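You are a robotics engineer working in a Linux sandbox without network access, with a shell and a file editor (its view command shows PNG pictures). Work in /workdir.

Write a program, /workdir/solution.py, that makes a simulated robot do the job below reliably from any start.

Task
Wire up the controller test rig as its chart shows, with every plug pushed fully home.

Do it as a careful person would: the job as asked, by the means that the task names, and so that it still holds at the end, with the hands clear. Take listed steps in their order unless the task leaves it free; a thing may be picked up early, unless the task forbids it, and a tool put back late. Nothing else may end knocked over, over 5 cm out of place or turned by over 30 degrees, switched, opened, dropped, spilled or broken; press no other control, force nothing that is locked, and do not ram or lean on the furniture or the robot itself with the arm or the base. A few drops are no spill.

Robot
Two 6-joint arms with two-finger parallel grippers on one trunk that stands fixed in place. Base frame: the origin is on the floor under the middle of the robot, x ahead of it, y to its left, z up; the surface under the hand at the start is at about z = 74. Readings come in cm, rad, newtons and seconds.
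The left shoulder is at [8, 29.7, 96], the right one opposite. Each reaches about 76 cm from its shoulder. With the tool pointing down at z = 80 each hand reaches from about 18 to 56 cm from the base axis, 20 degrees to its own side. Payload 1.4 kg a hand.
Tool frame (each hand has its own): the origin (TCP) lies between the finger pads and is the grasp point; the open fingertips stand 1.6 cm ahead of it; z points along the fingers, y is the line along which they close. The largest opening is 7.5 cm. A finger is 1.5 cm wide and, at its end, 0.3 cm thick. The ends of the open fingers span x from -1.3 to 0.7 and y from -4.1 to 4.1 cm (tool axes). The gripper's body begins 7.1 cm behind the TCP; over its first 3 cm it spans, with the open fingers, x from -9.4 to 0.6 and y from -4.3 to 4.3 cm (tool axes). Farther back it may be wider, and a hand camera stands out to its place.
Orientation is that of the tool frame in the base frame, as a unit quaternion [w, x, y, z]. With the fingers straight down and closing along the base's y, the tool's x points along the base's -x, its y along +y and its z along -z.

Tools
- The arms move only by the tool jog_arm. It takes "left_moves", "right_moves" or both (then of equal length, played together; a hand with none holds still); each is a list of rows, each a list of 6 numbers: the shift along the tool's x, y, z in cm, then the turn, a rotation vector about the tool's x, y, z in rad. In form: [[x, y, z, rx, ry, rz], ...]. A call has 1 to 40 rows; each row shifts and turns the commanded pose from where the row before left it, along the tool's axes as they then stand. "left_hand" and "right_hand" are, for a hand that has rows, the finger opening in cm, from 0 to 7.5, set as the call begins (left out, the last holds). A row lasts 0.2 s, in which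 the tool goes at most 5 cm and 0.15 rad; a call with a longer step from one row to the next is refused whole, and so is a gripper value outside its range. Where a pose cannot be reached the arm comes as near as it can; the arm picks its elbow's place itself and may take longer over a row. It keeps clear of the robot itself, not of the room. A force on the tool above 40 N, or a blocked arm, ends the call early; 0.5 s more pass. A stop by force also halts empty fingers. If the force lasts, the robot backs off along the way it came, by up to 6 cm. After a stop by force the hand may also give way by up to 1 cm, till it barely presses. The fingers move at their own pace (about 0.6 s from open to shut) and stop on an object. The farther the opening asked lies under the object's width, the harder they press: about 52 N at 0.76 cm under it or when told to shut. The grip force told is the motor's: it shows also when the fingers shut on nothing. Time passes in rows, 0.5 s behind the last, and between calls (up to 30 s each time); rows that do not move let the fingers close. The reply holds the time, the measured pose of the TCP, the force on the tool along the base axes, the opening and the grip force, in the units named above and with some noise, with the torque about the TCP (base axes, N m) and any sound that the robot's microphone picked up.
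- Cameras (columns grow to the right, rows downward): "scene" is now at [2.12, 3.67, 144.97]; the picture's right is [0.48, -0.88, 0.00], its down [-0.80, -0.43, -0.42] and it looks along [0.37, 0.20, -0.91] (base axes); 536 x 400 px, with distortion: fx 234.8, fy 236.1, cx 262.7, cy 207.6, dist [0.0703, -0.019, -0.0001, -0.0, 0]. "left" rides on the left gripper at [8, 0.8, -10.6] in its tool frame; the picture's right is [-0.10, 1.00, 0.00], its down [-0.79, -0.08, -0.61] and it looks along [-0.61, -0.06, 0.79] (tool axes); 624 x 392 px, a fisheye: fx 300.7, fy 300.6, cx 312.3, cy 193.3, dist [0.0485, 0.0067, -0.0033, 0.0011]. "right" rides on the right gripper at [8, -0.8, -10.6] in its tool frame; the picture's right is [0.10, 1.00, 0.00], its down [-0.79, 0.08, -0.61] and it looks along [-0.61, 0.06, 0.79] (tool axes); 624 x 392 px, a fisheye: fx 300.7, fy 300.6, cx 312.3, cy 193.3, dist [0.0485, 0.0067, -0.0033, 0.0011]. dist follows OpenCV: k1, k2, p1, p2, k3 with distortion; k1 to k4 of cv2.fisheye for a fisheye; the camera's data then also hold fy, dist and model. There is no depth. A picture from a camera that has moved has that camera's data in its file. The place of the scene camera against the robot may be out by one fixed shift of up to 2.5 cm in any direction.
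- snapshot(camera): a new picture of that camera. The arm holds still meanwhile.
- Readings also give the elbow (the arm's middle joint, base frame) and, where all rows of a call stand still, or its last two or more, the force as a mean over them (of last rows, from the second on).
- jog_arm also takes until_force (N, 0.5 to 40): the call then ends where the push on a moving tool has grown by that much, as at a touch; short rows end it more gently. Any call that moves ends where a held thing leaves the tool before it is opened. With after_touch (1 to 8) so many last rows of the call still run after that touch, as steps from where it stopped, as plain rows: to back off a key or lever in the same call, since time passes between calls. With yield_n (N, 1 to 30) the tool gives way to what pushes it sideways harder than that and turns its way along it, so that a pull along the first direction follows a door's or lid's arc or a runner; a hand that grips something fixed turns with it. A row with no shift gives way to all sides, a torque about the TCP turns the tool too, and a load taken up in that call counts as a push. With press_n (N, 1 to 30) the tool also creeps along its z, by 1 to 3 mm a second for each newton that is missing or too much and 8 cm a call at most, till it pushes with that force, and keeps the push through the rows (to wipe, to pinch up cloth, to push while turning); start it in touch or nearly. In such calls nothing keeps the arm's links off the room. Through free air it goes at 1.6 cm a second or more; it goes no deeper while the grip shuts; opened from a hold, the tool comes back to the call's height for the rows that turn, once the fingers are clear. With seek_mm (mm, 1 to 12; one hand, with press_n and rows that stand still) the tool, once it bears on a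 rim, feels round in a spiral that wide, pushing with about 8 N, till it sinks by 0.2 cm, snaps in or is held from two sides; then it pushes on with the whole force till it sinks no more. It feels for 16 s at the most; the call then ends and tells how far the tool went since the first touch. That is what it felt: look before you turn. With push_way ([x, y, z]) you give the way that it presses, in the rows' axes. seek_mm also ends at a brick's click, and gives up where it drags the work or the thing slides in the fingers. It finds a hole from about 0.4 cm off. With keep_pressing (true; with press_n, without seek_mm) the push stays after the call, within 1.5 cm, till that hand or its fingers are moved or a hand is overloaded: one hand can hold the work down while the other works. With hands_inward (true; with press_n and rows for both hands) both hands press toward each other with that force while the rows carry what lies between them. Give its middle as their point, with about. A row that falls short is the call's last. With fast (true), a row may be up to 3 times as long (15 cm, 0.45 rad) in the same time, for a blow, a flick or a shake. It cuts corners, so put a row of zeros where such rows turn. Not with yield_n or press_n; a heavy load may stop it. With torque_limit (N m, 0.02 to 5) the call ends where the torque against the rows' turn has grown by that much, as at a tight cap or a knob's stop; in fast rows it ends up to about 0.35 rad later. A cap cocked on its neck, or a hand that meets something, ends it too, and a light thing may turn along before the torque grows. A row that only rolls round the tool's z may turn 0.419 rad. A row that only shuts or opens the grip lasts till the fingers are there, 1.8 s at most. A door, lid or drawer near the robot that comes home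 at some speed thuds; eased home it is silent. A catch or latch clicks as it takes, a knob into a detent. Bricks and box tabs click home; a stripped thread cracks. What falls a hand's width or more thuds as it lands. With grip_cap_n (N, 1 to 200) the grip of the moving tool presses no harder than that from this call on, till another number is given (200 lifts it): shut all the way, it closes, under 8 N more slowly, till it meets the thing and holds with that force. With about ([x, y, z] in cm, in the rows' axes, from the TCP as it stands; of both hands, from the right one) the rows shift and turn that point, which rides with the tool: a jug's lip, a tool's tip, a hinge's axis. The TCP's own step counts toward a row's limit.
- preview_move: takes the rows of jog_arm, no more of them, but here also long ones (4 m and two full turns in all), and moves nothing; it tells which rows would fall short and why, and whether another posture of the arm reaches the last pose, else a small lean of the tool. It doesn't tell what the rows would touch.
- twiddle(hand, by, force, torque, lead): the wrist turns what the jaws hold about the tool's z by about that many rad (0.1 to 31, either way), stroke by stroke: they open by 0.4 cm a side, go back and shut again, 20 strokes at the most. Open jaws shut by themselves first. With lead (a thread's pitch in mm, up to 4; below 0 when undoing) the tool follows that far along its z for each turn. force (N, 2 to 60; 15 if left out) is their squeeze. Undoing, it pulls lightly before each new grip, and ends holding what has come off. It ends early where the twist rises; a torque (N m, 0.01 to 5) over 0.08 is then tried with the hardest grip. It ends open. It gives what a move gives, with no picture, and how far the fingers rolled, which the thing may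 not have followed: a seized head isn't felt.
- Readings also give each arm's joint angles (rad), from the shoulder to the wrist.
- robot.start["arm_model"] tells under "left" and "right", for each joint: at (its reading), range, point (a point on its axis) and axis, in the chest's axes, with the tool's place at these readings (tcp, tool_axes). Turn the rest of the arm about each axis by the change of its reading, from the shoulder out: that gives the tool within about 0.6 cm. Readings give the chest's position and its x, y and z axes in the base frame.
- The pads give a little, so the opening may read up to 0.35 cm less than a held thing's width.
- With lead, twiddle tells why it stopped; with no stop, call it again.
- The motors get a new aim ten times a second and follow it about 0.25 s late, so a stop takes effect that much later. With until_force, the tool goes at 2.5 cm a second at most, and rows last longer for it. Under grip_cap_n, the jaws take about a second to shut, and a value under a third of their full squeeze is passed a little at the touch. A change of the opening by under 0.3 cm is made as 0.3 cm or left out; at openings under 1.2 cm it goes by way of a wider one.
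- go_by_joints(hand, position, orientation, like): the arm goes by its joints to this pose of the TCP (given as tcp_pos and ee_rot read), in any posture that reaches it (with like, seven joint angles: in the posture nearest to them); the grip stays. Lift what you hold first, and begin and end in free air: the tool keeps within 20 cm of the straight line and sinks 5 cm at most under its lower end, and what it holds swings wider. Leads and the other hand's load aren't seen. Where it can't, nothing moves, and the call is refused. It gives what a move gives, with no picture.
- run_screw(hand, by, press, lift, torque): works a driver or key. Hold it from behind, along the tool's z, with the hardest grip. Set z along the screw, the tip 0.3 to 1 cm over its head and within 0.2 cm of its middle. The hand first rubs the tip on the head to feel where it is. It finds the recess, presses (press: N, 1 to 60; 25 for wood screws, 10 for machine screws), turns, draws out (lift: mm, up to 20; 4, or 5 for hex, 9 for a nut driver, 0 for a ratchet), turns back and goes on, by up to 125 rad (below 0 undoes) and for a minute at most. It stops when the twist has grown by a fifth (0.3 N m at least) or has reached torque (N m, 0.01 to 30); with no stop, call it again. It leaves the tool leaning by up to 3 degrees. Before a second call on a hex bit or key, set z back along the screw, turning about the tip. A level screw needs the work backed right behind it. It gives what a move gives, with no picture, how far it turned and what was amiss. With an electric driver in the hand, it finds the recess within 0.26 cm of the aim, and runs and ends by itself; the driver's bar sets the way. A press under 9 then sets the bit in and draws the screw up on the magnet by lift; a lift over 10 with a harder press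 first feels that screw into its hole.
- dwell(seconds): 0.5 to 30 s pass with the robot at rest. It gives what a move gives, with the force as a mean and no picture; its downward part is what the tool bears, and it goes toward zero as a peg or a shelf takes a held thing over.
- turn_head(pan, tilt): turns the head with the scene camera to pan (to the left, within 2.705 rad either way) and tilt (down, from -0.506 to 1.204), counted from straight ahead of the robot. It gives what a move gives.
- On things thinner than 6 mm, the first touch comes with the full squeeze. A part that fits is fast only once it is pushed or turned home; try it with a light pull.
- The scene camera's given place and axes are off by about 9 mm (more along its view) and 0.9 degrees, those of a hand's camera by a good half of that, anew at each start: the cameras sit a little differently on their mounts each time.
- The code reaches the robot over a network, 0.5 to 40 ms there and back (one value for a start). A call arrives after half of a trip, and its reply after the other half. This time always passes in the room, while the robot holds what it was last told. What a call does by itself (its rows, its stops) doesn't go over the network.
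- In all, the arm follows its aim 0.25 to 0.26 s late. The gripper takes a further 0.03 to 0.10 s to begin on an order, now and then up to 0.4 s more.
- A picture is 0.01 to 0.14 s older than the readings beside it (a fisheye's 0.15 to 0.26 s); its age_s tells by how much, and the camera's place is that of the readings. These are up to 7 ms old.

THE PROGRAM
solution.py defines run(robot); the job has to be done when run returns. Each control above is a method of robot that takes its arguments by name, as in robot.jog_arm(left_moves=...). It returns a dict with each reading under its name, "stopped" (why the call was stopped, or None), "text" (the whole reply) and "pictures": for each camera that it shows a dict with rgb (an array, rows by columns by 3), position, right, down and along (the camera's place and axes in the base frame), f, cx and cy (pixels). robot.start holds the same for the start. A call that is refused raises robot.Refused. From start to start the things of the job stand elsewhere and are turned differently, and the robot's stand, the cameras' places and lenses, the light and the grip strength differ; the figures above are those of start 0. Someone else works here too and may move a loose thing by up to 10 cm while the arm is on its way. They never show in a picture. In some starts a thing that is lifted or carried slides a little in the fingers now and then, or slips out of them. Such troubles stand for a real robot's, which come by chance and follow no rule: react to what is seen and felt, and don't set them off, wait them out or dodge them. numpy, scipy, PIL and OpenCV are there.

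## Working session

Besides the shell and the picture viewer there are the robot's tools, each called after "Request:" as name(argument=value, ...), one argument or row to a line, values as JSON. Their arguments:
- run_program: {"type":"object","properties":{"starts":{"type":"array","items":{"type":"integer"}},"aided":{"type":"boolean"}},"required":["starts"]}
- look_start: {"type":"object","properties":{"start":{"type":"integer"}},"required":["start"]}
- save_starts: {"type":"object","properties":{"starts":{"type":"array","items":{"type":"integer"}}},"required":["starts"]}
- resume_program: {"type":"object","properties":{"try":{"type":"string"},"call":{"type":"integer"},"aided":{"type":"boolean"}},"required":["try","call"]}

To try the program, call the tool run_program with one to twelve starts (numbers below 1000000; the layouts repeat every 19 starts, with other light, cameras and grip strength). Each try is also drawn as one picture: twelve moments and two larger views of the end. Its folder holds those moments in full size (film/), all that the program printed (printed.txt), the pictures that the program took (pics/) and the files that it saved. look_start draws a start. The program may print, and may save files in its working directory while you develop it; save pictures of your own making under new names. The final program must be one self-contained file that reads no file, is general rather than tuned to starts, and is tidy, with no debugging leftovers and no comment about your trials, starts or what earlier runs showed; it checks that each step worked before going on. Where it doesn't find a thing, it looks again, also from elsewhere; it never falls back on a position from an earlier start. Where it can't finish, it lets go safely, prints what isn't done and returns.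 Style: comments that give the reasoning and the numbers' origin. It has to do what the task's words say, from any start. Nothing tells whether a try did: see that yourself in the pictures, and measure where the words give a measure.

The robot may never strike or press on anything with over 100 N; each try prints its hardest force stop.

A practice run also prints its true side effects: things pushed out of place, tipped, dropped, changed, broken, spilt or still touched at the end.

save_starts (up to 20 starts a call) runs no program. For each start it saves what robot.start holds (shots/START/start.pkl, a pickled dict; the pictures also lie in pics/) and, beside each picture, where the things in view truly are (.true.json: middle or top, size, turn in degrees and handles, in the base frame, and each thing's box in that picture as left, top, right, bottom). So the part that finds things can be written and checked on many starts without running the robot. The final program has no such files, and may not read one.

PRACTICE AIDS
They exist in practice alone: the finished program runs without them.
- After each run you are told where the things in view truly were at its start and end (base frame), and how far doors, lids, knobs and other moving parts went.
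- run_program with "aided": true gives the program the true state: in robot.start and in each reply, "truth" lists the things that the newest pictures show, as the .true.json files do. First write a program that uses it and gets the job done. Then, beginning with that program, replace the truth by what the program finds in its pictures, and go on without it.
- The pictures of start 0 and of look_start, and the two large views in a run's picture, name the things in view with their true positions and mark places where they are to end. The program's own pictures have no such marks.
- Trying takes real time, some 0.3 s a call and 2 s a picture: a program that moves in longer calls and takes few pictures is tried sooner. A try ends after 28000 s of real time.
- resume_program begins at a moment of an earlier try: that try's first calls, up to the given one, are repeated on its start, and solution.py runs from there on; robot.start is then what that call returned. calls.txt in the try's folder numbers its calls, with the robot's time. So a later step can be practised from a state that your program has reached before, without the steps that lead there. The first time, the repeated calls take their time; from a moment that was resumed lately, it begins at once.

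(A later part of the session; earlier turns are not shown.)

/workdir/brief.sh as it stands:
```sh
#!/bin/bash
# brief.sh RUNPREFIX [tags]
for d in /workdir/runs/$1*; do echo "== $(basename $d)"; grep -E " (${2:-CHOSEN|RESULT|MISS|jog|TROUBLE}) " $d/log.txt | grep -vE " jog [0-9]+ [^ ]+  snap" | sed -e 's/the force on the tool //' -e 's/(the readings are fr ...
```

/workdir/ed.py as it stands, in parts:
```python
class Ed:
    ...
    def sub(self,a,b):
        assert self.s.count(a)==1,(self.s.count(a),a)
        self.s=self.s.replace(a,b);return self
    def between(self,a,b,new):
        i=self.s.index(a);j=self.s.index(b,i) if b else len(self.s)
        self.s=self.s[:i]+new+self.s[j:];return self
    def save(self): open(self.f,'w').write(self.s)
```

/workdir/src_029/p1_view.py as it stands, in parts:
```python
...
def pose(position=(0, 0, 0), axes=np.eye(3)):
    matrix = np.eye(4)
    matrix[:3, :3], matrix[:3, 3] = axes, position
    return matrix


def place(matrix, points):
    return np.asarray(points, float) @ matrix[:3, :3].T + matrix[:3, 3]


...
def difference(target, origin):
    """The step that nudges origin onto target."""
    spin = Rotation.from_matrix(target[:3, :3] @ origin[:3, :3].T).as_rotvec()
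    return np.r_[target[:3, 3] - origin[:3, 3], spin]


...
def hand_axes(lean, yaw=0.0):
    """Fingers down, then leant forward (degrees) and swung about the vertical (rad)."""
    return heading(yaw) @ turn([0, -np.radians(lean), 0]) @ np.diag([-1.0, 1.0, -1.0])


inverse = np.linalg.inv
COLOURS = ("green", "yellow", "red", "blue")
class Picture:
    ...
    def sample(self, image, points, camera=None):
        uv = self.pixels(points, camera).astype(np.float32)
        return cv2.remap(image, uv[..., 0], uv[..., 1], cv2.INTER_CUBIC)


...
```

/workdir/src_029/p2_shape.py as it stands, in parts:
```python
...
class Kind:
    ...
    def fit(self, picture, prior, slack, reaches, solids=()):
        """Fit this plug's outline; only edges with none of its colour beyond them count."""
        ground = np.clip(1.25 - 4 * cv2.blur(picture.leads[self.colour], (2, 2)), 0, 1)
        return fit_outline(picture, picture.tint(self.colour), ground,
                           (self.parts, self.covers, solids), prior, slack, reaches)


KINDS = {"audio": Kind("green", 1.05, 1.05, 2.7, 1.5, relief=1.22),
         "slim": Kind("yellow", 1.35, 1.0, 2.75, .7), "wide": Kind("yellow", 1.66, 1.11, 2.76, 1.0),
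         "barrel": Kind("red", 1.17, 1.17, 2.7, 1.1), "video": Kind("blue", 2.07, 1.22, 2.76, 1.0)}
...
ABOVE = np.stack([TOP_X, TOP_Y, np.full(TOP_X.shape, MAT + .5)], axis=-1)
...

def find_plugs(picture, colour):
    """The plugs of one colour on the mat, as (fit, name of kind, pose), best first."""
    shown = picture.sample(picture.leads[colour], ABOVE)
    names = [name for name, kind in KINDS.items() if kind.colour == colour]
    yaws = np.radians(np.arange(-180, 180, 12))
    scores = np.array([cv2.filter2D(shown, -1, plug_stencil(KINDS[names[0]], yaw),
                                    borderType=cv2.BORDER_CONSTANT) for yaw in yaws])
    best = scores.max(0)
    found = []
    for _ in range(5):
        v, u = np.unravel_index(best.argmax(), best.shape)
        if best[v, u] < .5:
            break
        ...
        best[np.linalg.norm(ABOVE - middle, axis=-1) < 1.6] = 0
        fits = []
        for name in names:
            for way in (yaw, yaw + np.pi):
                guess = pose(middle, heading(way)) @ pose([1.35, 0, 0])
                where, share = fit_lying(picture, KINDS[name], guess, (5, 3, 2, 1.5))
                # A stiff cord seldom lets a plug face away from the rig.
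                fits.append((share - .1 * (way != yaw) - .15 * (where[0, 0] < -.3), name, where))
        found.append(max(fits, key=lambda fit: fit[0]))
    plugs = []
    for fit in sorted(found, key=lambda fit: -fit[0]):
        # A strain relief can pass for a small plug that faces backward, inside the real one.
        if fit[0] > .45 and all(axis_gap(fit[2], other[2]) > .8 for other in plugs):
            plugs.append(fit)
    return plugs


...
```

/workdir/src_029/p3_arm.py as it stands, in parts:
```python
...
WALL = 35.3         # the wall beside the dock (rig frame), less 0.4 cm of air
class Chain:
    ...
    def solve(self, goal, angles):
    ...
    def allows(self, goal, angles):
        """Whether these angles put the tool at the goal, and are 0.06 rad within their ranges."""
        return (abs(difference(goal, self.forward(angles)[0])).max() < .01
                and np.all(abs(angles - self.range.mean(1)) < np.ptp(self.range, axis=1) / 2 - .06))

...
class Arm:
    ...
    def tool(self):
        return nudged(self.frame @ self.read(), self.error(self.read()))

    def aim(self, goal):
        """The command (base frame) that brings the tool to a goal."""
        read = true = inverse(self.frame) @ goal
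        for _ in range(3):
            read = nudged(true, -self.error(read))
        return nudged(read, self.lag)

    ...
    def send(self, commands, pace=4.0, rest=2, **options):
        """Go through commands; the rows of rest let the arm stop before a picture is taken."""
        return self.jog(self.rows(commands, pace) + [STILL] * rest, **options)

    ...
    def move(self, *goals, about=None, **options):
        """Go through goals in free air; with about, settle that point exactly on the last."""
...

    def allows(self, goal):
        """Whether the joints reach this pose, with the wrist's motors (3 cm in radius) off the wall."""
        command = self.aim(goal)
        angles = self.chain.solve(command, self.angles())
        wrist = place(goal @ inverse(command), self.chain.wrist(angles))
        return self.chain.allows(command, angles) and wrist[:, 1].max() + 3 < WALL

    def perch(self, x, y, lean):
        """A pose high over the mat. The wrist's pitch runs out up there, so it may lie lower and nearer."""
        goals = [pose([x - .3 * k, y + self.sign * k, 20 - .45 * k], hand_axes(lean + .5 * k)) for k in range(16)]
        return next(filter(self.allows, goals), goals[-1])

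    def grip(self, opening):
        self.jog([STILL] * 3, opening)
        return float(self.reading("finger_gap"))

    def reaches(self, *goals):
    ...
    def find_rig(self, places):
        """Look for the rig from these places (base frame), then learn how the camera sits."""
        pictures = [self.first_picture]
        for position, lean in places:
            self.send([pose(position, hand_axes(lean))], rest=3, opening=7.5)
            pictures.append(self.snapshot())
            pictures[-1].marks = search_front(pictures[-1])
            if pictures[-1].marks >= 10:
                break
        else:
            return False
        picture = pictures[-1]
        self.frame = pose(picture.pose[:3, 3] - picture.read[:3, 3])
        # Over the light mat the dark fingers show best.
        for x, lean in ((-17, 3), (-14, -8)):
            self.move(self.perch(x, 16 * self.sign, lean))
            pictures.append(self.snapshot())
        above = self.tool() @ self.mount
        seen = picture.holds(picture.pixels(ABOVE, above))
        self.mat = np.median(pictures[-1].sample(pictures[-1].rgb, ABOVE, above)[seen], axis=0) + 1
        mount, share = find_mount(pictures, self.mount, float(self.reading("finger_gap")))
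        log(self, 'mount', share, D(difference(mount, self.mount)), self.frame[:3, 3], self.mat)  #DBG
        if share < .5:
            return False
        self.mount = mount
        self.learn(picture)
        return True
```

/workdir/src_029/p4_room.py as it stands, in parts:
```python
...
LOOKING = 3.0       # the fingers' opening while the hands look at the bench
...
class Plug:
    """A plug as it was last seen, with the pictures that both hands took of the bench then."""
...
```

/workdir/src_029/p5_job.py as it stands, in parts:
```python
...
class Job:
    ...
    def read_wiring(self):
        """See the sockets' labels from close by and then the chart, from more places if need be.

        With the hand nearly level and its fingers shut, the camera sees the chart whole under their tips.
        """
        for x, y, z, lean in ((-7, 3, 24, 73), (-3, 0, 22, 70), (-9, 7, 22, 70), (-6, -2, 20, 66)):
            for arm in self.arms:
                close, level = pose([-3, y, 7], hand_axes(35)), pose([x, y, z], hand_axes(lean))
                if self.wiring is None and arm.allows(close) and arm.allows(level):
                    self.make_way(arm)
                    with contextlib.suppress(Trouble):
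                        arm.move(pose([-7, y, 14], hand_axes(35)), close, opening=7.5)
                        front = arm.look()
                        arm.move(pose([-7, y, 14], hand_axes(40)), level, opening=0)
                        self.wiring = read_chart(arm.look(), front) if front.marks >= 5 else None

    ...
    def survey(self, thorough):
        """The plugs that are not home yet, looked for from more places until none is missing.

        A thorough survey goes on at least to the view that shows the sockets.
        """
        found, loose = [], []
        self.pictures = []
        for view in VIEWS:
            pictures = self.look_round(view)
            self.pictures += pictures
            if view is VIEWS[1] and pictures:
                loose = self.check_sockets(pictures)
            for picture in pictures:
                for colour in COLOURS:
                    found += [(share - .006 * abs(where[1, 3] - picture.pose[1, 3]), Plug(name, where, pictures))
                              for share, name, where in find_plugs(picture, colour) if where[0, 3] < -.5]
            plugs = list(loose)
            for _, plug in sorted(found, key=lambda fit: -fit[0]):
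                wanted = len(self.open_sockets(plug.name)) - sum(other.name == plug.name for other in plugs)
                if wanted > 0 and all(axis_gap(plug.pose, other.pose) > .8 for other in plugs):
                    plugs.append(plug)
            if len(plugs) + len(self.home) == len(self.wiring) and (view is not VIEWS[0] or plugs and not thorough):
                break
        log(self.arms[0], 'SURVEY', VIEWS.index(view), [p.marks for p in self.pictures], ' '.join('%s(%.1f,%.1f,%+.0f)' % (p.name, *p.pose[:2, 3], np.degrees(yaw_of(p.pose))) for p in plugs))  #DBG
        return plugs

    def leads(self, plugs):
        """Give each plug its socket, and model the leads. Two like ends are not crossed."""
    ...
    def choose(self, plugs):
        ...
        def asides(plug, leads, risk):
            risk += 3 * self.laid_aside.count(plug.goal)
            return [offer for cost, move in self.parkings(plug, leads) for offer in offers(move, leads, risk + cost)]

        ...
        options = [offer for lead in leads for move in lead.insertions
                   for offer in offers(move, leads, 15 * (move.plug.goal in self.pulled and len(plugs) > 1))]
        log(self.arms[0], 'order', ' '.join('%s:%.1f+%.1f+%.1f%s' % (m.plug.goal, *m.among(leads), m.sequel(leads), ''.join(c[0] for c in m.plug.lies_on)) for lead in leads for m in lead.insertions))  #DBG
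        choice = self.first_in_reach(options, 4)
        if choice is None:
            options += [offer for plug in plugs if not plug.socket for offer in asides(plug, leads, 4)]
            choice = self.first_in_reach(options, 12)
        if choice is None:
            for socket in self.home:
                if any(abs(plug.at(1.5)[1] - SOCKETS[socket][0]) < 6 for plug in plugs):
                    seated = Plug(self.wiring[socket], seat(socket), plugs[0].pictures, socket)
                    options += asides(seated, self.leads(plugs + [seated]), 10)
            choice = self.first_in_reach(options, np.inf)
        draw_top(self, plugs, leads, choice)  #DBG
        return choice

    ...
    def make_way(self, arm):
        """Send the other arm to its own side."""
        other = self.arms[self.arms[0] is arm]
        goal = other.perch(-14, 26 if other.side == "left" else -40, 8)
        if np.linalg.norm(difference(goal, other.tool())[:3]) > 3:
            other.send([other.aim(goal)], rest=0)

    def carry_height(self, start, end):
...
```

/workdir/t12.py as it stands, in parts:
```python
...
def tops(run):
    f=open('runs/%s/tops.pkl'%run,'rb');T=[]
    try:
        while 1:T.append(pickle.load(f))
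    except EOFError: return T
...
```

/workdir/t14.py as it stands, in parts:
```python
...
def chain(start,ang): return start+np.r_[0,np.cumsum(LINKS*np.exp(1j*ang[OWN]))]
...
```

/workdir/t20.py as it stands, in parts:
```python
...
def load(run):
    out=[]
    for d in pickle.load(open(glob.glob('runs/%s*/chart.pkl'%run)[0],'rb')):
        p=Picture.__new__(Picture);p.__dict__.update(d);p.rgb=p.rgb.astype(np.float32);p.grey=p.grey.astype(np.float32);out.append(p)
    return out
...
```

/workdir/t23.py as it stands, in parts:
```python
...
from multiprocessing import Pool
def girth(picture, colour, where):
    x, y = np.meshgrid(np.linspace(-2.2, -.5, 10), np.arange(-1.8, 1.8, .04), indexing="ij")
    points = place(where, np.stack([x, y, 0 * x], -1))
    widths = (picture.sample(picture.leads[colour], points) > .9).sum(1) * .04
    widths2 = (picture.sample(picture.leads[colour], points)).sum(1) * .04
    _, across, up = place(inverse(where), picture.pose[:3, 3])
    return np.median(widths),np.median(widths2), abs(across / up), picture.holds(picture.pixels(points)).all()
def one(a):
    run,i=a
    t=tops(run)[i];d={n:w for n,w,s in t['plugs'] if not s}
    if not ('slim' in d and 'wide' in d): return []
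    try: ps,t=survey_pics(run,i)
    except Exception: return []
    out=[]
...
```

```bash
cd /workdir && cat > t25.py <<'E'
from lib import *
R=pickle.load(open('v/girth.pkl','rb'))
S=[];W=[]
for run,i,k,s,w in R:
    if s[3] and s[2]<1.2:S.append((s[0]-.65*s[2]**2,s[2],run,i,k))
    if w[3] and w[2]<1.2:W.append((w[0]-.65*w[2]**2,w[2],run,i,k))
for n,A in (('slim',S),('wide',W)):
    a=np.array([x[:2] for x in A])
    for lo,hi in ((0,.3),(.3,.6),(.6,.9),(.9,1.2)):
        m=(a[:,1]>=lo)&(a[:,1]<hi)
        if m.any(): print(n,lo,m.sum(),np.percentile(a[m,0],[0,2,10,50,90,98,100]))
from t12 import tops
c=0
for d in sorted(glob.glob('runs/02[89]*')):
    t=tops(os.path.basename(d))[0];p={n:w for n,w,s in t['plugs']}
    print(os.path.basename(d),p['slim'][:2,3].round(1),p['wide'][:2,3].round(1))
E
python t25.py
```

```text
slim 0 183 [-0.03  1.43  1.46  1.5   1.53  1.55  1.56]
slim 0.3 46 [1.45 1.46 1.49 1.52 1.54 1.58 1.61]
slim 0.6 133 [1.44 1.46 1.48 1.51 1.56 1.58 1.62]
slim 0.9 121 [-0.58  1.39  1.43  1.47  1.51  1.53  1.54]
wide 0 36 [1.78 1.78 1.78 1.8  1.84 1.85 1.88]
wide 0.3 282 [-0.14  1.79  1.81  1.84  1.9   1.92  1.94]
wide 0.6 176 [-0.3   1.82  1.84  1.89  1.93  1.95  1.96]
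wide 0.9 1 [1.82 1.82 1.82 1.82 1.82 1.82 1.82]
028_start38 [-11.   11.9] [-10.2   2.9]
028_start39 [-10.3  13.5] [-9.1  4.5]
028_start40 [-4.6 10.1] [-9.8  2.5]
028_start41 [-11.4  11.6] [-9.   2.8]
028_start42 [-5.4  1.4] [-3.1 -7.5]
028_start43 [-11.1  15.2] [-8.6  5.3]
028_start45 [-6.   2.2] [-8.4 -6.8]
028_start46 [-3. 13.] [-5.7  4.2]
028_start48 [-6.1  9. ] [-11.1   1.3]
028_start85 [-7.7 10.9] [-9.4  1.6]
029_start49 [-2.8 10.7] [-6.7  2.4]
029_start50 [-7.3 10.7] [-7.6  1.6]
029_start51 [-4.5 12.5] [-2.9  3.5]
029_start52 [-9.8 11.8] [-11.    2.4]
029_start53 [-5.8 12.9] [-6.2  3.7]
029_start54 [-12.2  11.1] [-8.4  2.8]
029_start55 [-10.9   9.2] [-13.9  -1.1]
029_start56 [-4.7 12.9] [-6.8  3.9]
029_start63 [-7.6 11. ] [-4.7  2.5]
```

```bash
cd /workdir && W=200 ./brief.sh 030_start61 "SURVEY|CHOSEN|RESULT|MISS|jog|TROUBLE|INJECT|order" | head -120
```

```text
== 030_start61
52 l #12 jog 9 3.0 stopped in row 7 (left hand): the arm was blocked (forearm on something outside) None [1.  0.5 1.3] [ 0.01 -0.02  0.  ] [-16.65  27.99  16.35] [-0.57  0.6   1.23  1.34  1.59 -0.54]
52 l #12 MISS [0. 0. 0. 0. 0. 0.] [-0.74  1.29  0.09  0.2   0.52  0.33] [-16.65  27.99  16.35] [-0.57  0.6   1.23  1.34  1.59 -0.54]
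57 l #16 SURVEY 3 [16, 16, 21, 21, 18, 15, 17, 17] audio(-14.3,16.5,+35) audio(-8.9,9.0,+35) video(-5.3,-27.2,+20) video(-8.6,-18.6,+20) barrel(-8.6,-11.6,+14) barrel(-12.1,-3.4,+14) slim(-2.9,-7.8,+1
57 l #16 order HEADSET:0.0+0.0+23.8 AUDIO:0.0+0.0+24.6 DATA:24.9+1.6+2.3 POWER:2.4+10.0+18.0 12 V:0.6+0.0+27.6 VIDEO:4.7+0.0+33.6 IN:0.0+0.0+25.2
57 l #16 CHOSEN barrel POWER cost 20.4 room 2.17 False shed 0.0 40 1.9 0 False 
126 l #34 RESULT POWER snap 22 [0.05 0.01 0.03] [-1.6 -0.1  1. ]
158 l #42 SURVEY 3 [17, 15, 19, 20, 18, 14, 15, 16] audio(-14.3,16.5,+35) audio(-8.9,9.0,+35) video(-8.5,-18.6,+20) barrel(-7.7,-12.5,-0) video(-5.3,-27.2,+20) slim(-2.9,-7.8,+12)
158 l #42 order HEADSET:0.0+0.0+18.0 AUDIO:0.0+0.0+18.7 DATA:19.0+1.6+2.3 12 V:0.0+0.0+18.0y VIDEO:3.8+0.0+29.2 IN:0.0+0.0+19.4
158 l #42 CHOSEN audio HEADSET cost 18.0 room 3.00 False shed 0.0 40 1.9 0 False 
229 l #61 RESULT HEADSET snap 22 [ 0.03 -0.11  0.07] [-5.1 -1.5  1.7]
254 l #65 jog 10 3.0 stopped in row 8 (left hand): the arm was blocked (forearm on something outside) None [ 2.7 -1.   1.8] [-0.04  0.06 -0.01] [-17.12  28.35  16.35] [-0.58  0.6   1.24  1.34  1.59 -0
254 l #65 MISS [0. 0. 0. 0. 0. 0.] [-2.03  0.76 -0.19  0.22  0.44 -0.49] [-17.12  28.35  16.35] [-0.58  0.6   1.24  1.34  1.59 -0.59]
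254 l #67 SURVEY 2 [16, 16, 19, 20, 18, 14] audio(-7.1,7.2,-30) video(-5.3,-27.2,+20) barrel(-7.7,-12.5,-1) video(-8.5,-18.5,+21) slim(-2.9,-7.8,+12) wide(-5.5,1.7,+20)
254 l #67 order AUDIO:0.0+0.0+18.2 DATA:15.8+1.6+1.6 PAD 2:9.5+0.0+23.2 12 V:0.0+0.0+18.2 VIDEO:3.6+0.0+29.4 IN:0.0+0.0+19.6
254 l #67 CHOSEN audio AUDIO cost 18.2 room 3.00 False shed 0.0 40 1.9 0 False 
323 l #86 RESULT AUDIO snap 19 [-0.06 -0.03  0.06] [-7.2  0.4  3.9]
348 l #90 jog 9 3.0 stopped in row 7 (left hand): the arm was blocked (forearm on something outside) None [-1.3 -2.6 -0.7] [-0.02  0.04 -0.02] [-17.48  28.28  16.38] [-0.58  0.59  1.25  1.34  1.59 -0.
348 l #90 MISS [0. 0. 0. 0. 0. 0.] [-4.79 -4.34  1.96 -0.02  0.86 -1.17] [-17.48  28.28  16.38] [-0.58  0.59  1.25  1.34  1.59 -0.6 ]
353 l #94 SURVEY 3 [17, 14, 17, 19, 17, 13, 17, 15] barrel(-7.7,-12.5,-1) video(-5.2,-27.1,+20) video(-8.6,-18.6,+20) slim(-2.9,-7.8,+13)
353 l #94 order DATA:15.0+1.6+1.4 12 V:0.0+0.0+17.9y VIDEO:3.8+0.0+29.2 IN:0.0+0.0+19.3
353 l #94 CHOSEN barrel 12 V cost 18.1 room 2.07 False shed 0.0 40 2.2 0 False 
381 l #100 INJECT drop [ -7.67 -12.53  -0.11]
383 l #100 TROUBLE the plug slipped out of the fingers
407 l #104 jog 9 3.0 stopped in row 7 (left hand): passed its limit at 40 N  None [1.7 1.9 0. ] [ 0.   -0.01  0.01] [-17.27  27.85  16.33] [-0.58  0.57  1.28  1.31  1.58 -0.55]
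407 l #104 MISS [0. 0. 0. 0. 0. 0.] [-6.3  -4.5   3.14 -0.34  0.75 -1.4 ] [-17.27  27.85  16.33] [-0.58  0.57  1.28  1.31  1.58 -0.55]
412 l #108 SURVEY 3 [14, 13, 18, 19, 17, 13, 13, 15] barrel(-6.9,-14.2,-14) video(-5.2,-27.2,+20) video(-8.5,-18.5,+21) slim(-2.9,-7.8,+13)
412 l #108 order DATA:15.0+1.6+0.0 12 V:0.0+0.0+18.2y VIDEO:0.8+0.0+26.6 IN:0.0+0.0+18.6
414 r #108 CHOSEN video IN cost 18.6 room 3.00 False shed 0.0 40 1.9 0 False 
481 r #127 RESULT IN snap 19 [0.05 0.03 0.01] [-5.5 -1.9  0. ]
509 l #135 SURVEY 3 [14, 14, 17, 16, 16, 13, 17, 13] video(-8.5,-18.6,+13) barrel(-6.9,-14.2,-15) slim(-2.9,-7.8,+12)
509 l #135 order DATA:15.0+1.6+1.9 12 V:0.0+0.0+18.6y VIDEO:0.2+0.0+28.6
509 l #135 CHOSEN slim DATA cost 20.3 room 0.52 False shed 0.0 40 1.9 0 False 
529 l #139 TROUBLE the plug is no longer where it was seen
551 l #143 jog 9 3.0 stopped in row 7 (left hand): the arm was blocked (forearm on something outside) None [-2.1 -1.8 -0.5] [ 0.01  0.03 -0.05] [-16.94  27.91  16.45] [-0.58  0.58  1.25  1.33  1.57 -0
551 l #143 MISS [0. 0. 0. 0. 0. 0.] [-3.8  -0.32 -0.31 -0.28  0.06 -0.88] [-16.94  27.91  16.45] [-0.58  0.58  1.25  1.33  1.57 -0.55]
556 l #147 SURVEY 3 [14, 13, 16, 17, 16, 12, 15, 13] barrel(-6.9,-14.2,-14) video(-8.5,-18.6,+13) slim(-2.9,-7.8,+12)
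556 l #147 order DATA:15.0+1.5+1.9 12 V:0.0+0.0+18.6y VIDEO:0.2+0.0+28.5
556 l #147 CHOSEN video VIDEO cost 21.1 room 3.00 False shed 0.0 22 1.9 0 False [ -8.   -19.76   7.74]
620 l #165 SURVEY 3 [14, 14, 17, 17, 16, 12, 15, 13] barrel(-6.8,-14.2,-15) video(-7.8,-19.4,+10) slim(-2.9,-7.8,+12)
620 l #165 order DATA:15.0+1.6+0.2 12 V:0.0+0.0+16.8y VIDEO:0.1+0.0+28.5
620 l #165 CHOSEN barrel 12 V cost 21.9 room 3.00 False shed 0.0 22 1.9 0 False [ -5.   -14.56 -21.45]
680 l #182 SURVEY 3 [14, 14, 16, 17, 16, 12, 15, 13] video(-7.8,-19.5,+9) barrel(-6.0,-14.4,-21) slim(-2.9,-7.8,+12)
680 l #182 order DATA:15.0+1.6+0.2 12 V:0.0+0.0+16.7y VIDEO:0.1+0.0+27.5
680 l #182 CHOSEN barrel 12 V cost 16.9 room 3.00 False shed 0.0 40 2.2 0 False 
747 l #201 RESULT 12 V snap 19 [ 0.   -0.    0.04] [-3.2 -0.8 -0.1]
771 l #205 jog 9 3.0 stopped in row 7 (left hand): the arm was blocked (forearm on something outside) None [1.5 0.1 0.2] [-0.06  0.05 -0.01] [-17.14  28.29  16.42] [-0.58  0.6   1.23  1.35  1.58 -0.59
771 l #205 MISS [0. 0. 0. 0. 0. 0.] [-4.35  0.47  0.15 -0.22  0.59 -0.72] [-17.14  28.29  16.42] [-0.58  0.6   1.23  1.35  1.58 -0.59]
777 l #209 SURVEY 3 [14, 13, 16, 16, 15, 12, 15, 12] video(-7.8,-19.5,+9) slim(-2.9,-7.8,+12)
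777 l #209 order DATA:15.0+1.6+0.5y VIDEO:0.1+0.5+26.6
777 l #209 CHOSEN slim DATA cost 23.9 room 0.52 False shed 0.0 40 1.9 0 False 
803 l #214 TROUBLE the plug is no longer where it was seen
826 l #218 jog 9 3.0 stopped in row 7 (left hand): the arm was blocked (forearm on something outside) None [ 1.5 -0.7  0.9] [-0.02  0.02 -0.05] [-17.37  28.25  16.29] [-0.58  0.58  1.26  1.33  1.57 -0
826 l #218 MISS [0. 0. 0. 0. 0. 0.] [-4.55 -4.52  1.88 -0.56  0.52 -1.25] [-17.37  28.25  16.29] [-0.58  0.58  1.26  1.33  1.57 -0.6 ]
826 l #220 SURVEY 2 [13, 13, 16, 16, 16, 12] video(-7.8,-19.5,+9) slim(-3.0,-7.7,+12) wide(-5.4,1.7,+19)
826 l #220 order DATA:15.0+1.5+0.4 PAD 2:10.2+0.0+25.2 VIDEO:0.0+0.4+26.5
826 l #220 CHOSEN video VIDEO cost 24.2 room 1.33 False shed 0.0 22 1.9 0 False [ -8.   -19.89   6.2 ]
886 l #235 jog 9 3.0 stopped in row 7 (left hand): the arm was blocked (forearm on something outside) None [-2.1 -3.3  1. ] [-0.01  0.03 -0.04] [-17.63  28.1   16.54] [-0.59  0.58  1.26  1.35  1.57 -0
886 l #235 MISS [0. 0. 0. 0. 0. 0.] [-5.73 -3.98  1.24 -0.52  0.15 -1.59] [-17.63  28.1   16.54] [-0.59  0.58  1.26  1.35  1.57 -0.6 ]
891 l #239 SURVEY 3 [13, 13, 16, 16, 16, 12, 14, 12] video(-7.8,-19.6,+8) slim(-3.0,-7.7,+12)
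891 l #239 order DATA:15.0+1.5+0.2 VIDEO:0.0+0.2+26.5
891 l #239 CHOSEN video VIDEO cost 26.5 room 1.70 False shed 0.0 40 1.9 0 False 
921 l #246 INJECT drop [ -8.01 -19.7    1.46]
924 l #246 TROUBLE the plug slipped out of the fingers
934 r #246 MISS [-15.53  -2.09  22.07   3.41   2.5    2.2 ] [-14.98   2.27  16.84   3.86   2.43   2.58] [-17.95 -20.57  17.23] [0.83 0.81 0.82 1.45 1.66 0.78]
948 l #250 jog 9 3.0 stopped in row 6 (left hand): passed its limit at 40 N  None [1.5 0.  0.4] [-0.01 -0.02 -0.03] [-17.07  27.89  16.44] [-0.58  0.58  1.26  1.33  1.58 -0.55]
948 l #250 MISS [0. 0. 0. 0. 0. 0.] [-4.8  -4.2   4.52 -0.47  0.76 -1.06] [-17.07  27.89  16.44] [-0.58  0.58  1.26  1.33  1.58 -0.55]
953 l #254 SURVEY 3 [14, 12, 16, 13, 15, 12, 15, 13] video(-7.0,-18.0,+17) slim(-3.0,-7.7,+12)
953 l #254 order DATA:15.0+1.5+8.0y VIDEO:0.0+8.0+26.5
953 l #254 CHOSEN barrel 12 V cost 30.8 room 3.00 False shed 0.0 40 1.9 0 False [ -5.   -14.16   0.72]
988 l #264 jog 5 None  pop [2.  0.6 2.5] [ 0.03 -0.07  0.01] [ -7.61 -15.43  -0.97] [0.55 0.73 1.78 0.25 1.8  0.43]
1028 l #276 SURVEY 3 [15, 14, 16, 17, 16, 12, 17, 13] video(-7.0,-18.0,+17) barrel(-4.7,-14.4,-6) slim(-3.0,-7.7,+11)
1028 l #276 order DATA:15.0+1.4+0.0 12 V:0.0+0.0+22.8 VIDEO:0.0+0.0+26.4
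1028 l #276 CHOSEN barrel 12 V cost 26.5 room 2.10 False shed 0.0 22 1.9 0 False [ -5.   -14.56 -10.77]
1086 l #292 SURVEY 3 [14, 14, 16, 17, 16, 12, 14, 13] barrel(-4.8,-14.5,-11) video(-7.0,-18.1,+16) slim(-3.0,-7.7,+11)
1086 l #292 order DATA:15.0+1.4+0.0 12 V:0.0+0.0+22.5y VIDEO:0.0+0.0+26.4
1086 l #292 CHOSEN barrel POWER cost 27.6 room 3.00 False shed 0.0 32 1.9 0 False [ -5.    -4.6  -13.45]
1113 l #300 jog 6 None  pop [-0.6  0.   0.5] [ 0.02 -0.11 -0.02] [-4.89 -4.39  0.23] [0.26 0.62 1.91 0.15 1.68 0.22]
1146 l #308 jog 10 3.0 stopped in row 7 (left hand): the arm was blocked (forearm on something outside) None [-2.2 -1.4 -0.9] [ 0.04 -0.04 -0.01] [-16.78  28.04  16.31] [-0.57  0.59  1.25  1.32  1.59 
1146 l #308 MISS [0. 0. 0. 0. 0. 0.] [-0.94  1.03  1.52  0.33  0.22 -0.61] [-16.78  28.04  16.31] [-0.57  0.59  1.25  1.32  1.59 -0.55]
1152 l #312 SURVEY 3 [15, 14, 17, 18, 17, 13, 17, 14] video(-7.0,-18.1,+16) barrel(-4.8,-14.4,-9) barrel(-4.7,-4.5,-9) slim(-3.0,-7.7,+12)
1152 l #312 order DATA:16.2+1.3+0.0 POWER:0.2+4.2+16.5y 12 V:0.2+0.0+28.4 VIDEO:0.0+0.0+27.6
1152 l #312 CHOSEN barrel POWER cost 25.3 room 1.95 False shed 0.0 22 1.9 0 False [-5.   -4.2  -3.82]
1211 l #329 SURVEY 3 [17, 14, 18, 18, 17, 13, 16, 14] barrel(-4.8,-14.4,-9) video(-7.0,-18.1,+16) barrel(-5.0,-4.1,-4) slim(-3.0,-7.7,+12)
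1211 l #329 order DATA:16.9+1.3+0.0 POWER:0.3+6.4+16.5y 12 V:0.2+0.0+28.2 VIDEO:0.0+0.0+28.2
1211 l #329 CHOSEN slim DATA cost 27.6 room 0.52 False shed 0.0 22 1.9 0 False [-5.    5.49 17.44]
1224 l #331 TROUBLE the plug is no longer where it was seen
1248 l #335 jog 10 3.0 stopped in row 7 (left hand): passed its limit at 40 N  None [-1.1 -0.7 -1. ] [ 0.01  0.03 -0.04] [-16.83  27.7   16.34] [-0.57  0.59  1.25  1.33  1.57 -0.54]
1248 l #335 MISS [0. 0. 0. 0. 0. 0.] [-2.63 -0.08 -0.48 -0.44  0.41 -0.63] [-16.83  27.7   16.34] [-0.57  0.59  1.25  1.33  1.57 -0.54]
1253 l #339 SURVEY 3 [16, 15, 18, 18, 17, 13, 17, 13] barrel(-4.8,-14.4,-9) video(-7.0,-18.0,+17) barrel(-5.1,-4.1,-3) slim(-3.1,-7.7,+12)
1253 l #339 order DATA:17.0+1.2+0.0 POWER:0.3+6.4+16.4y 12 V:0.5+0.0+28.8 VIDEO:0.0+0.0+28.2
1253 l #339 CHOSEN barrel POWER cost 28.6 room 2.25 False shed 0.0 22 1.9 0 False [-5.   -4.2  -1.41]
1314 l #355 SURVEY 3 [16, 14, 18, 18, 17, 13, 17, 14] barrel(-4.8,-14.4,-9) video(-7.0,-18.1,+16) barrel(-5.1,-4.3,-3) slim(-3.1,-7.7,+12)
1314 l #355 order DATA:17.1+1.2+0.0 POWER:2.5+5.4+16.3 12 V:0.3+0.0+28.6y VIDEO:0.1+0.0+28.3
1314 l #355 CHOSEN slim DATA cost 29.1 room 0.52 False shed 0.0 22 1.3 0 False [-5.    5.51 17.9 ]
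1332 l #358 TROUBLE the plug is no longer where it was seen
1363 l #366 SURVEY 3 [15, 13, 18, 18, 17, 13, 16, 14] barrel(-4.8,-14.4,-9) video(-7.0,-18.1,+16) barrel(-5.1,-4.3,-2) slim(-3.1,-7.5,+12)
1363 l #366 order DATA:17.1+1.1+0.0 POWER:0.3+5.2+16.5y 12 V:0.4+0.0+28.9 VIDEO:0.0+0.0+28.2
1363 l #366 CHOSEN slim DATA cost 29.4 room 0.59 False shed 0.0 22 2.6 0 False [-5.    5.66 18.83]
1404 l #377 TROUBLE the fingers did not shut on the plug alone
1428 l #381 jog 9 3.0 stopped in row 6 (left hand): passed its limit at 40 N  None [-0.2  0.6 -0.1] [ 0.01  0.01 -0.04] [-16.87  27.75  16.32] [-0.57  0.59  1.25  1.33  1.58 -0.54]
1428 l #381 MISS [0. 0. 0. 0. 0. 0.] [-1.74 -1.05  0.75 -0.35  0.4  -0.54] [-16.87  27.75  16.32] [-0.57  0.59  1.25  1.33  1.58 -0.54]
1433 l #385 SURVEY 3 [15, 14, 17, 18, 17, 13, 18, 14] video(-7.0,-18.1,+16) barrel(-4.8,-14.4,-9) barrel(-5.0,-4.3,-2) slim(-2.7,-7.2,+15)
1433 l #385 order DATA:17.0+2.1+0.0 POWER:2.4+6.3+18.3 12 V:0.4+0.0+29.4 VIDEO:0.0+0.0+28.6
1433 l #385 CHOSEN video VIDEO cost 30.8 room 3.00 False shed 0.0 22 1.9 0 False [ -8.   -20.08   2.01]
1498 l #403 SURVEY 3 [15, 14, 17, 18, 16, 13, 16, 14] barrel(-4.8,-14.4,-9) video(-7.5,-19.9,+4) barrel(-5.1,-4.3,-2) slim(-2.7,-7.1,+17)
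1498 l #403 order DATA:16.8+2.1+0.0 POWER:0.3+6.7+18.3y 12 V:0.0+0.0+20.3 VIDEO:0.0+0.0+28.8
1497 r #403 CHOSEN video IN cost 29.7 room 3.00 False shed 0.0 36 1.9 0 False [ -5.  -25.2  26.7]
1538 r #415 jog 5 None  pop [ 0.7 -0.4  0.3] [-0.01 -0.02  0.04] [ -7.94 -26.14  -0.79] [0.69 0.89 1.42 0.55 1.85 0.56]
1580 l #427 SURVEY 3 [16, 16, 19, 18, 17, 15, 16, 16] barrel(-4.8,-14.4,-9) video(-7.1,-19.6,+2) video(-4.7,-25.5,+21) barrel(-5.0,-4.3,-3) slim(-2.8,-7.1,+16)
1580 l #427 order DATA:16.9+2.0+0.0 POWER:0.3+6.4+18.2y 12 V:0.0+0.0+21.3 VIDEO:0.0+0.0+28.9 IN:0.0+0.0+18.9
1578 r #427 CHOSEN video IN cost 26.0 room 1.79 False shed 0.0 22 1.9 0 False [ -5.   -25.2   19.05]
1641 l #442 jog 9 3.0 stopped in row 7 (left hand): the arm was blocked (forearm on something outside) None [ 1.1 -0.6  1.1] [-0.04  0.02 -0.02] [-17.29  28.3   16.53] [-0.58  0.59  1.24  1.35  1.59 -
1641 l #442 MISS [0. 0. 0. 0. 0. 0.] [-1.29 -0.58  0.22  0.4   0.34 -0.12] [-17.29  28.3   16.53] [-0.58  0.59  1.24  1.35  1.59 -0.58]
1647 l #446 SURVEY 3 [15, 15, 18, 20, 18, 15, 17, 16] barrel(-4.8,-14.4,-9) video(-7.1,-19.6,+3) video(-4.9,-25.3,+20) slim(-2.7,-7.2,+16) barrel(-5.0,-4.3,-2)
1647 l #446 order DATA:17.0+2.1+0.0 POWER:2.3+6.3+18.3 12 V:0.0+0.0+21.4y VIDEO:0.0+0.0+29.0 IN:0.0+0.0+19.0
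1648 r #446 CHOSEN video IN cost 29.0 room 1.99 False shed 0.0 22 1.9 0 False [ -5.   -25.2   17.47]
1712 l #462 jog 9 3.0 stopped in row 7 (left hand): the arm was blocked (forearm on something outside) None [ 1.7 -3.8  1.7] [-0.03  0.11 -0.04] [-17.29  28.67  16.41] [-0.59  0.59  1.24  1.33  1.59 -
1712 l #462 MISS [0. 0. 0. 0. 0. 0.] [-4.55 -3.35  2.7  -0.16  0.6  -0.77] [-17.29  28.67  16.41] [-0.59  0.59  1.24  1.33  1.59 -0.6 ]
1717 l #466 SURVEY 3 [17, 15, 19, 20, 18, 15, 19, 16] video(-5.2,-25.4,+18) video(-7.1,-19.6,+3) barrel(-4.8,-14.4,-9) barrel(-5.1,-4.3,-3) slim(-2.8,-7.1,+16)
```

```bash
cd /workdir && ls runs/030_start61 && sed -n 1,12p runs/030_start61/calls.txt | cut -c1-250; python t24.py 2>&1 | tail -42; python - <<'E'
import pickle
s=pickle.load(open('/workdir/shots/4/start.pkl','rb'))
print(s['arm_model']['right']['range'],s['arm_model']['right']['point'])
E
```

```text
calls.txt
film
film.png
log.txt
pics
printed.txt
solution.py
tops.pkl
tops.png
1 1.2 s jog_arm
2 3.4 s jog_arm
3 5.0 s jog_arm
4 5.0 s snapshot
5 12.0 s jog_arm
6 12.0 s snapshot
7 13.4 s jog_arm
8 13.5 s snapshot
9 14.6 s jog_arm
10 17.0 s jog_arm
11 17.0 s snapshot
12 23.6 s jog_arm
026_start33 14 audio [-3.55 27.79] -13 ('40', '1.9', '7', 'False') wrist 30.5 [-0.41  0.49  2.38 -0.34  1.27 -0.58]
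029_start54 16 audio [-3.86 25.51] -5 ('40', '1.9', '0', 'False') wrist 28.7 [-0.37  0.47  2.43 -0.41  1.28 -0.37]
0 HEADSET 24.992195359845127
    (-16.5, 16, 3) [-16.5  16.   20. ] True 16.1 [-16.5 -16.   20. ] True
    (-9, 14, 3) [-9. 14. 20.] True 14.0 [ -9.9  -17.    18.65] True
    (-17, 23, -10) [-17.  23.  20.] True 24.8 [-17.3  -24.    19.55] True
    (-12, 12, -12) [-12.9   15.    18.65] True 15.0 [-14.1  -19.    16.85] True
    (-14, 26, 8) [-14.  26.  20.] True 28.6 [-14. -26.  20.] True
    (-17, 16, 3) [-17.  16.  20.] True 16.1 [-17. -16.  20.] True
    (-14, 16, -8) [-14.  16.  20.] True 16.1 [-15.2 -20.   18.2] True
4 HEADSET 26.2901062813604
    (-16.5, 16, 3) [-16.5  16.   20. ] True 18.4 [-18.   -21.    17.75] True
    (-9, 14, 3) [-9. 14. 20.] True 15.6 [-12.  -24.   15.5] True
    (-17, 23, -10) [-21.5   38.    13.25] False 43.8 [-18.8 -29.   17.3] True
    (-12, 12, -12) [-14.1   19.    16.85] True 21.6 [-16.2 -26.   13.7] True
    (-14, 26, 8) [-14.  26.  20.] True 30.0 [-14. -26.  20.] True
    (-17, 16, 3) [-17.  16.  20.] True 18.4 [-18.5  -21.    17.75] True
    (-14, 16, -8) [-14.9   19.    18.65] True 21.7 [-17.  -26.   15.5] True
12 HEADSET 26.65188452558222
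    (-16.5, 16, 3) [-16.5  16.   20. ] True 18.7 [-17.4  -19.    18.65] True
    (-9, 14, 3) [-9. 14. 20.] True 15.8 [-11.1  -21.    16.85] True
    (-17, 23, -10) [-17.  23.  20.] True 26.8 [-18.2 -27.   18.2] True
    (-12, 12, -12) [-12.9   15.    18.65] True 17.0 [-15.3  -23.    15.05] True
    (-14, 26, 8) [-14.  26.  20.] True 30.5 [-14. -26.  20.] True
    (-17, 16, 3) [-17.  16.  20.] True 18.8 [-17.9  -19.    18.65] True
    (-14, 16, -8) [-14.  16.  20.] True 18.3 [-16.1  -23.    16.85] True
1 HEADSET 25.86156097288493
    (-16.5, 16, 3) [-16.5  16.   20. ] True 17.5 [-16.8  -17.    19.55] True
    (-9, 14, 3) [-9. 14. 20.] True 14.8 [-10.5  -19.    17.75] True
    (-17, 23, -10) [-17.  23.  20.] True 25.9 [-17.6 -25.   19.1] True
    (-12, 12, -12) [-12.9   15.    18.65] True 16.0 [-14.7  -21.    15.95] True
    (-14, 26, 8) [-14.  26.  20.] True 29.6 [-14. -26.  20.] True
    (-17, 16, 3) [-17.  16.  20.] True 17.5 [-17.3  -17.    19.55] True
    (-14, 16, -8) [-14.  16.  20.] True 17.2 [-15.5  -21.    17.75] True
7 HEADSET 24.07010629396318
    (-16.5, 16, 3) [-16.5  16.   20. ] True 16.0 [-16.5 -16.   20. ] True
    (-9, 14, 3) [-9. 14. 20.] True 14.1 [ -9.3  -15.    19.55] True
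    (-17, 23, -10) [-17.  23.  20.] True 23.6 [-17. -23.  20.] True
    (-12, 12, -12) [-12.9   15.    18.65] True 14.8 [-13.8 -18.   17.3] True
    (-14, 26, 8) [-14.  26.  20.] True 27.4 [-14. -26.  20.] True
    (-17, 16, 3) [-17.  16.  20.] True 16.1 [-17. -16.  20.] True
    (-14, 16, -8) [-14.  16.  20.] True 15.9 [-14.6 -18.   19.1] True
[[-2.58309, 3.01942], [-1.53589, 2.05949], [0.0, 0.0], [0.03491, 3.05433], [-1.53589, 1.53589], [0.03491, 3.10669], [-2.05949, 2.05949]] [[6.0, -30.0, -4.09], [7.26, -28.45, 0.0], [7.26, -28.45, 0.0], [15.84, -17.97, 22.66], [31.64, 1.37, 26.22], [34.18, 4.47, 18.85], [31.67, 1.45, 15.29]]
```

```bash
cd /workdir && python - <<'E'
from ed import Ed
Ed('src/p2_shape.py').sub('''def find_plugs(picture, colour):
    """The plugs of one colour on the mat, as (fit, name of kind, pose), best first."""
    shown = picture.sample(picture.leads[colour], ABOVE)
    names = [name for name, kind in KINDS.items() if kind.colour == colour]
''','''def girth(picture, colour, where):
    """How wide a lying plug's body is, to 0.05 cm. Blur adds 0.17 cm, and a slanting view some of its side."""
    x, y = np.meshgrid(np.linspace(-2.2, -.5, 10), np.arange(-1.4, 1.4, .04), indexing="ij")
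    shown = picture.sample(picture.leads[colour], place(where, np.stack([x, y, 0 * x], -1))) > .9
    _, across, up = place(inverse(where), picture.pose[:3, 3])
    return .04 * np.median(shown.sum(1)) - .17 - .65 * (across / up) ** 2


def find_plugs(picture, names):
    """The plugs of these kinds, all of one colour, on the mat: (fit, name of kind, pose), best first."""
    colour = KINDS[names[0]].colour
    shown = picture.sample(picture.leads[colour], ABOVE)
''').sub('''        found.append(max(fits, key=lambda fit: fit[0]))
''','''        # A slim outline can fit the top of a wide plug, so the width decides between kinds.
        width = girth(picture, colour, max(fits, key=lambda fit: fit[0])[2])
        found.append(max(fits, key=lambda fit: fit[0] - 1.5 * abs(KINDS[fit[1]].width - width)))
''').save()
Ed('src/p3_arm.py').between('    def allows(self, goal):','    def grip(self, opening):','''    def allows(self, goal):
        """Whether the joints reach this pose, with the wrist's motors (3.6 cm in radius) off the wall."""
        command = self.aim(goal)
        angles = self.chain.solve(command, self.angles())
        wrist = place(goal @ inverse(command), self.chain.wrist(angles))
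        return self.chain.allows(command, angles) and wrist[:, 1].max() + 3.6 < WALL

    def perch(self, x, y, lean, **options):
        """Go high over the mat. The wrist's pitch runs out up there, so it may stay lower and nearer its shoulder."""
        shoulder = place(self.frame @ self.chain.chest, self.chain.point[0])[1]
        goals = (pose([x - .3 * k, np.clip(shoulder, y - k, y + k), 20 - .45 * k], hand_axes(lean + .5 * k))
                 for k in range(18))
        goal = next(filter(self.allows, goals), self.tool())
        self.send([self.aim(goal)], **options)

''').sub('''            self.move(self.perch(x, 16 * self.sign, lean))
''','''            self.perch(x, 16 * self.sign, lean)
''').save()
Ed('src/p5_job.py').sub('''            with contextlib.suppress(Trouble):
                arm.move(arm.perch(x, y * arm.sign, lean), opening=LOOKING)
''','''            arm.perch(x, y * arm.sign, lean, opening=LOOKING)
''').sub('''            for picture in pictures:
                for colour in COLOURS:
                    found += [(share - .006 * abs(where[1, 3] - picture.pose[1, 3]), Plug(name, where, pictures))
                              for share, name, where in find_plugs(picture, colour) if where[0, 3] < -.5]
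''','''            for picture, colour in itertools.product(pictures, COLOURS):
                names = [name for name, kind in KINDS.items() if kind.colour == colour]
                # The camera that is more nearly over a plug sees it better.
                found += [(share - .01 * abs(where[1, 3] - picture.pose[1, 3]), Plug(name, where, pictures))
                          for share, name, where in find_plugs(picture, names) if where[0, 3] < -.5]
''').sub('''        goal = other.perch(-14, 26 if other.side == "left" else -40, 8)
        if np.linalg.norm(difference(goal, other.tool())[:3]) > 3:
            other.send([other.aim(goal)], rest=0)
''','''        y = 22 if other.side == "left" else -40
        if abs(other.tool()[1, 3] - y) > 3:
            other.perch(-14, y, 8, rest=0)
''').sub('''            risk += 3 * self.laid_aside.count(plug.goal)
''','''            # Each time makes the next one dearer, so that a hard step isn't put off for ever.
            risk += len(self.laid_aside) + 2 * self.laid_aside.count(plug.goal)
''').sub('''            for socket in self.home:
                if any(abs''','''            for socket in self.home - self.pulled:
                if any(abs''').save()
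E
grep -n "find_plugs\|perch" src/*.py
```

```text
src/p2_shape.py:197:def find_plugs(picture, names):
src/p3_arm.py:195:    def perch(self, x, y, lean, **options):
src/p3_arm.py:255:            self.perch(x, 16 * self.sign, lean)
src/p5_job.py:345:            arm.perch(x, y * arm.sign, lean, opening=LOOKING)
src/p5_job.py:381:                          for share, name, where in find_plugs(picture, names) if where[0, 3] < -.5]
src/p5_job.py:518:            other.perch(-14, y, 8, rest=0)
```

```bash
cd /workdir && grep -h " mount " runs/0[12][5-9]*/log.txt runs/02*/log.txt runs/030*/log.txt | awk '{print $5}' | sort -n | awk '{a[NR]=$1} END{print NR, a[1],a[2],a[3],a[int(NR*.1)],a[int(NR/2)],a[NR]}'; grep -h " mount " runs/02*/log.txt runs/030*/log.txt | awk '{print $2,$3}' | sort | uniq -c; grep -h " chart " runs/02*/log.txt runs/030*/log.txt | sed 's/.*\[\([0-9. -]*\)\]$/\1/' | awk '{print $2-$1, $2}' | sort -n | awk '{a[NR]=$0} END{print NR; print a[1]; print a[2]; print a[3]; print a[int(NR/2)]; print a[NR]}'; for d in runs/02[89]* runs/030*; do grep -c "CHOSEN" $d/log.txt; done | tr '\n' ' '
```

```text
217 0.8533333333333334 0.8533333333333334 0.8648648648648649 0.8783783783783784 0.9793103448275862 1.0
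     64 l #3
     64 r #6
88
0 -
0 -
0 -
0.07 1.86
0.33 1.87
9 9 11 8 9 10 10 8 9 10 8 11 8 10 9 9 12 8 9 13 12 13 11 30 14 
```

```bash
cd /workdir && grep -h " chart " runs/02*/log.txt runs/030*/log.txt | grep "#0 chart" | sed 's/.*\[\([0-9. -]*\)\]$/\1/' | awk 'NF==2{print $2-$1, $2}' | sort -n | awk '{a[NR]=$0} END{print NR; print a[1]; print a[2]; print a[3]; print a[4];print a[5];print a[int(NR/2)]; print a[NR]}'; grep -h " chart " runs/02*/log.txt | head -5;  grep -c "#0 chart" runs/02[5-9]*/log.txt runs/030*/log.txt | grep -v ":1"
```

```text
46
0.05 1.86
0.07 1.86
0.08 1.88
0.08 1.9
0.15 1.84
0.26 1.87
0.33 1.87
0 - #0 chart green HEADSET 0.82 AUDIO 0.78 | HEADSET 0.55 AUDIO 0.71 |
0 - #0 chart yellow DATA 0.70 PAD 1 0.44 PAD 2 0.44 | DATA 0.63 PAD 1 0.84 PAD 2 0.86 |
0 - #0 chart green HEADSET 0.55 AUDIO 0.71 | HEADSET 0.28 AUDIO 0.37 |
0 - #0 chart yellow DATA 0.73 PAD 1 0.44 PAD 2 0.44 | DATA 0.63 PAD 1 0.86 PAD 2 0.86 |
0 - #0 chart green HEADSET 0.39 AUDIO 0.46 | HEADSET 0.30 AUDIO 0.36 |
```

```bash
cd /workdir && grep " chart " runs/02[4-9]*/log.txt runs/030*/log.txt | awk -F'[][]' '{split($4,a," "); print a[2]-a[1], $1}' | sort -n | head -8
```

```text
0.05 runs/024_start1/log.txt:0 - #0 chart yellow 
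0.07 runs/024_start7/log.txt:0 - #0 chart yellow 
0.08 runs/024_start12/log.txt:0 - #0 chart yellow 
0.08 runs/024_start4/log.txt:0 - #0 chart yellow 
0.15 runs/025_start21/log.txt:0 - #0 chart yellow 
0.15 runs/027_start28/log.txt:0 - #0 chart yellow 
0.15 runs/030_start61/log.txt:0 - #0 chart yellow 
0.15 runs/030_start62/log.txt:0 - #0 chart yellow 
```

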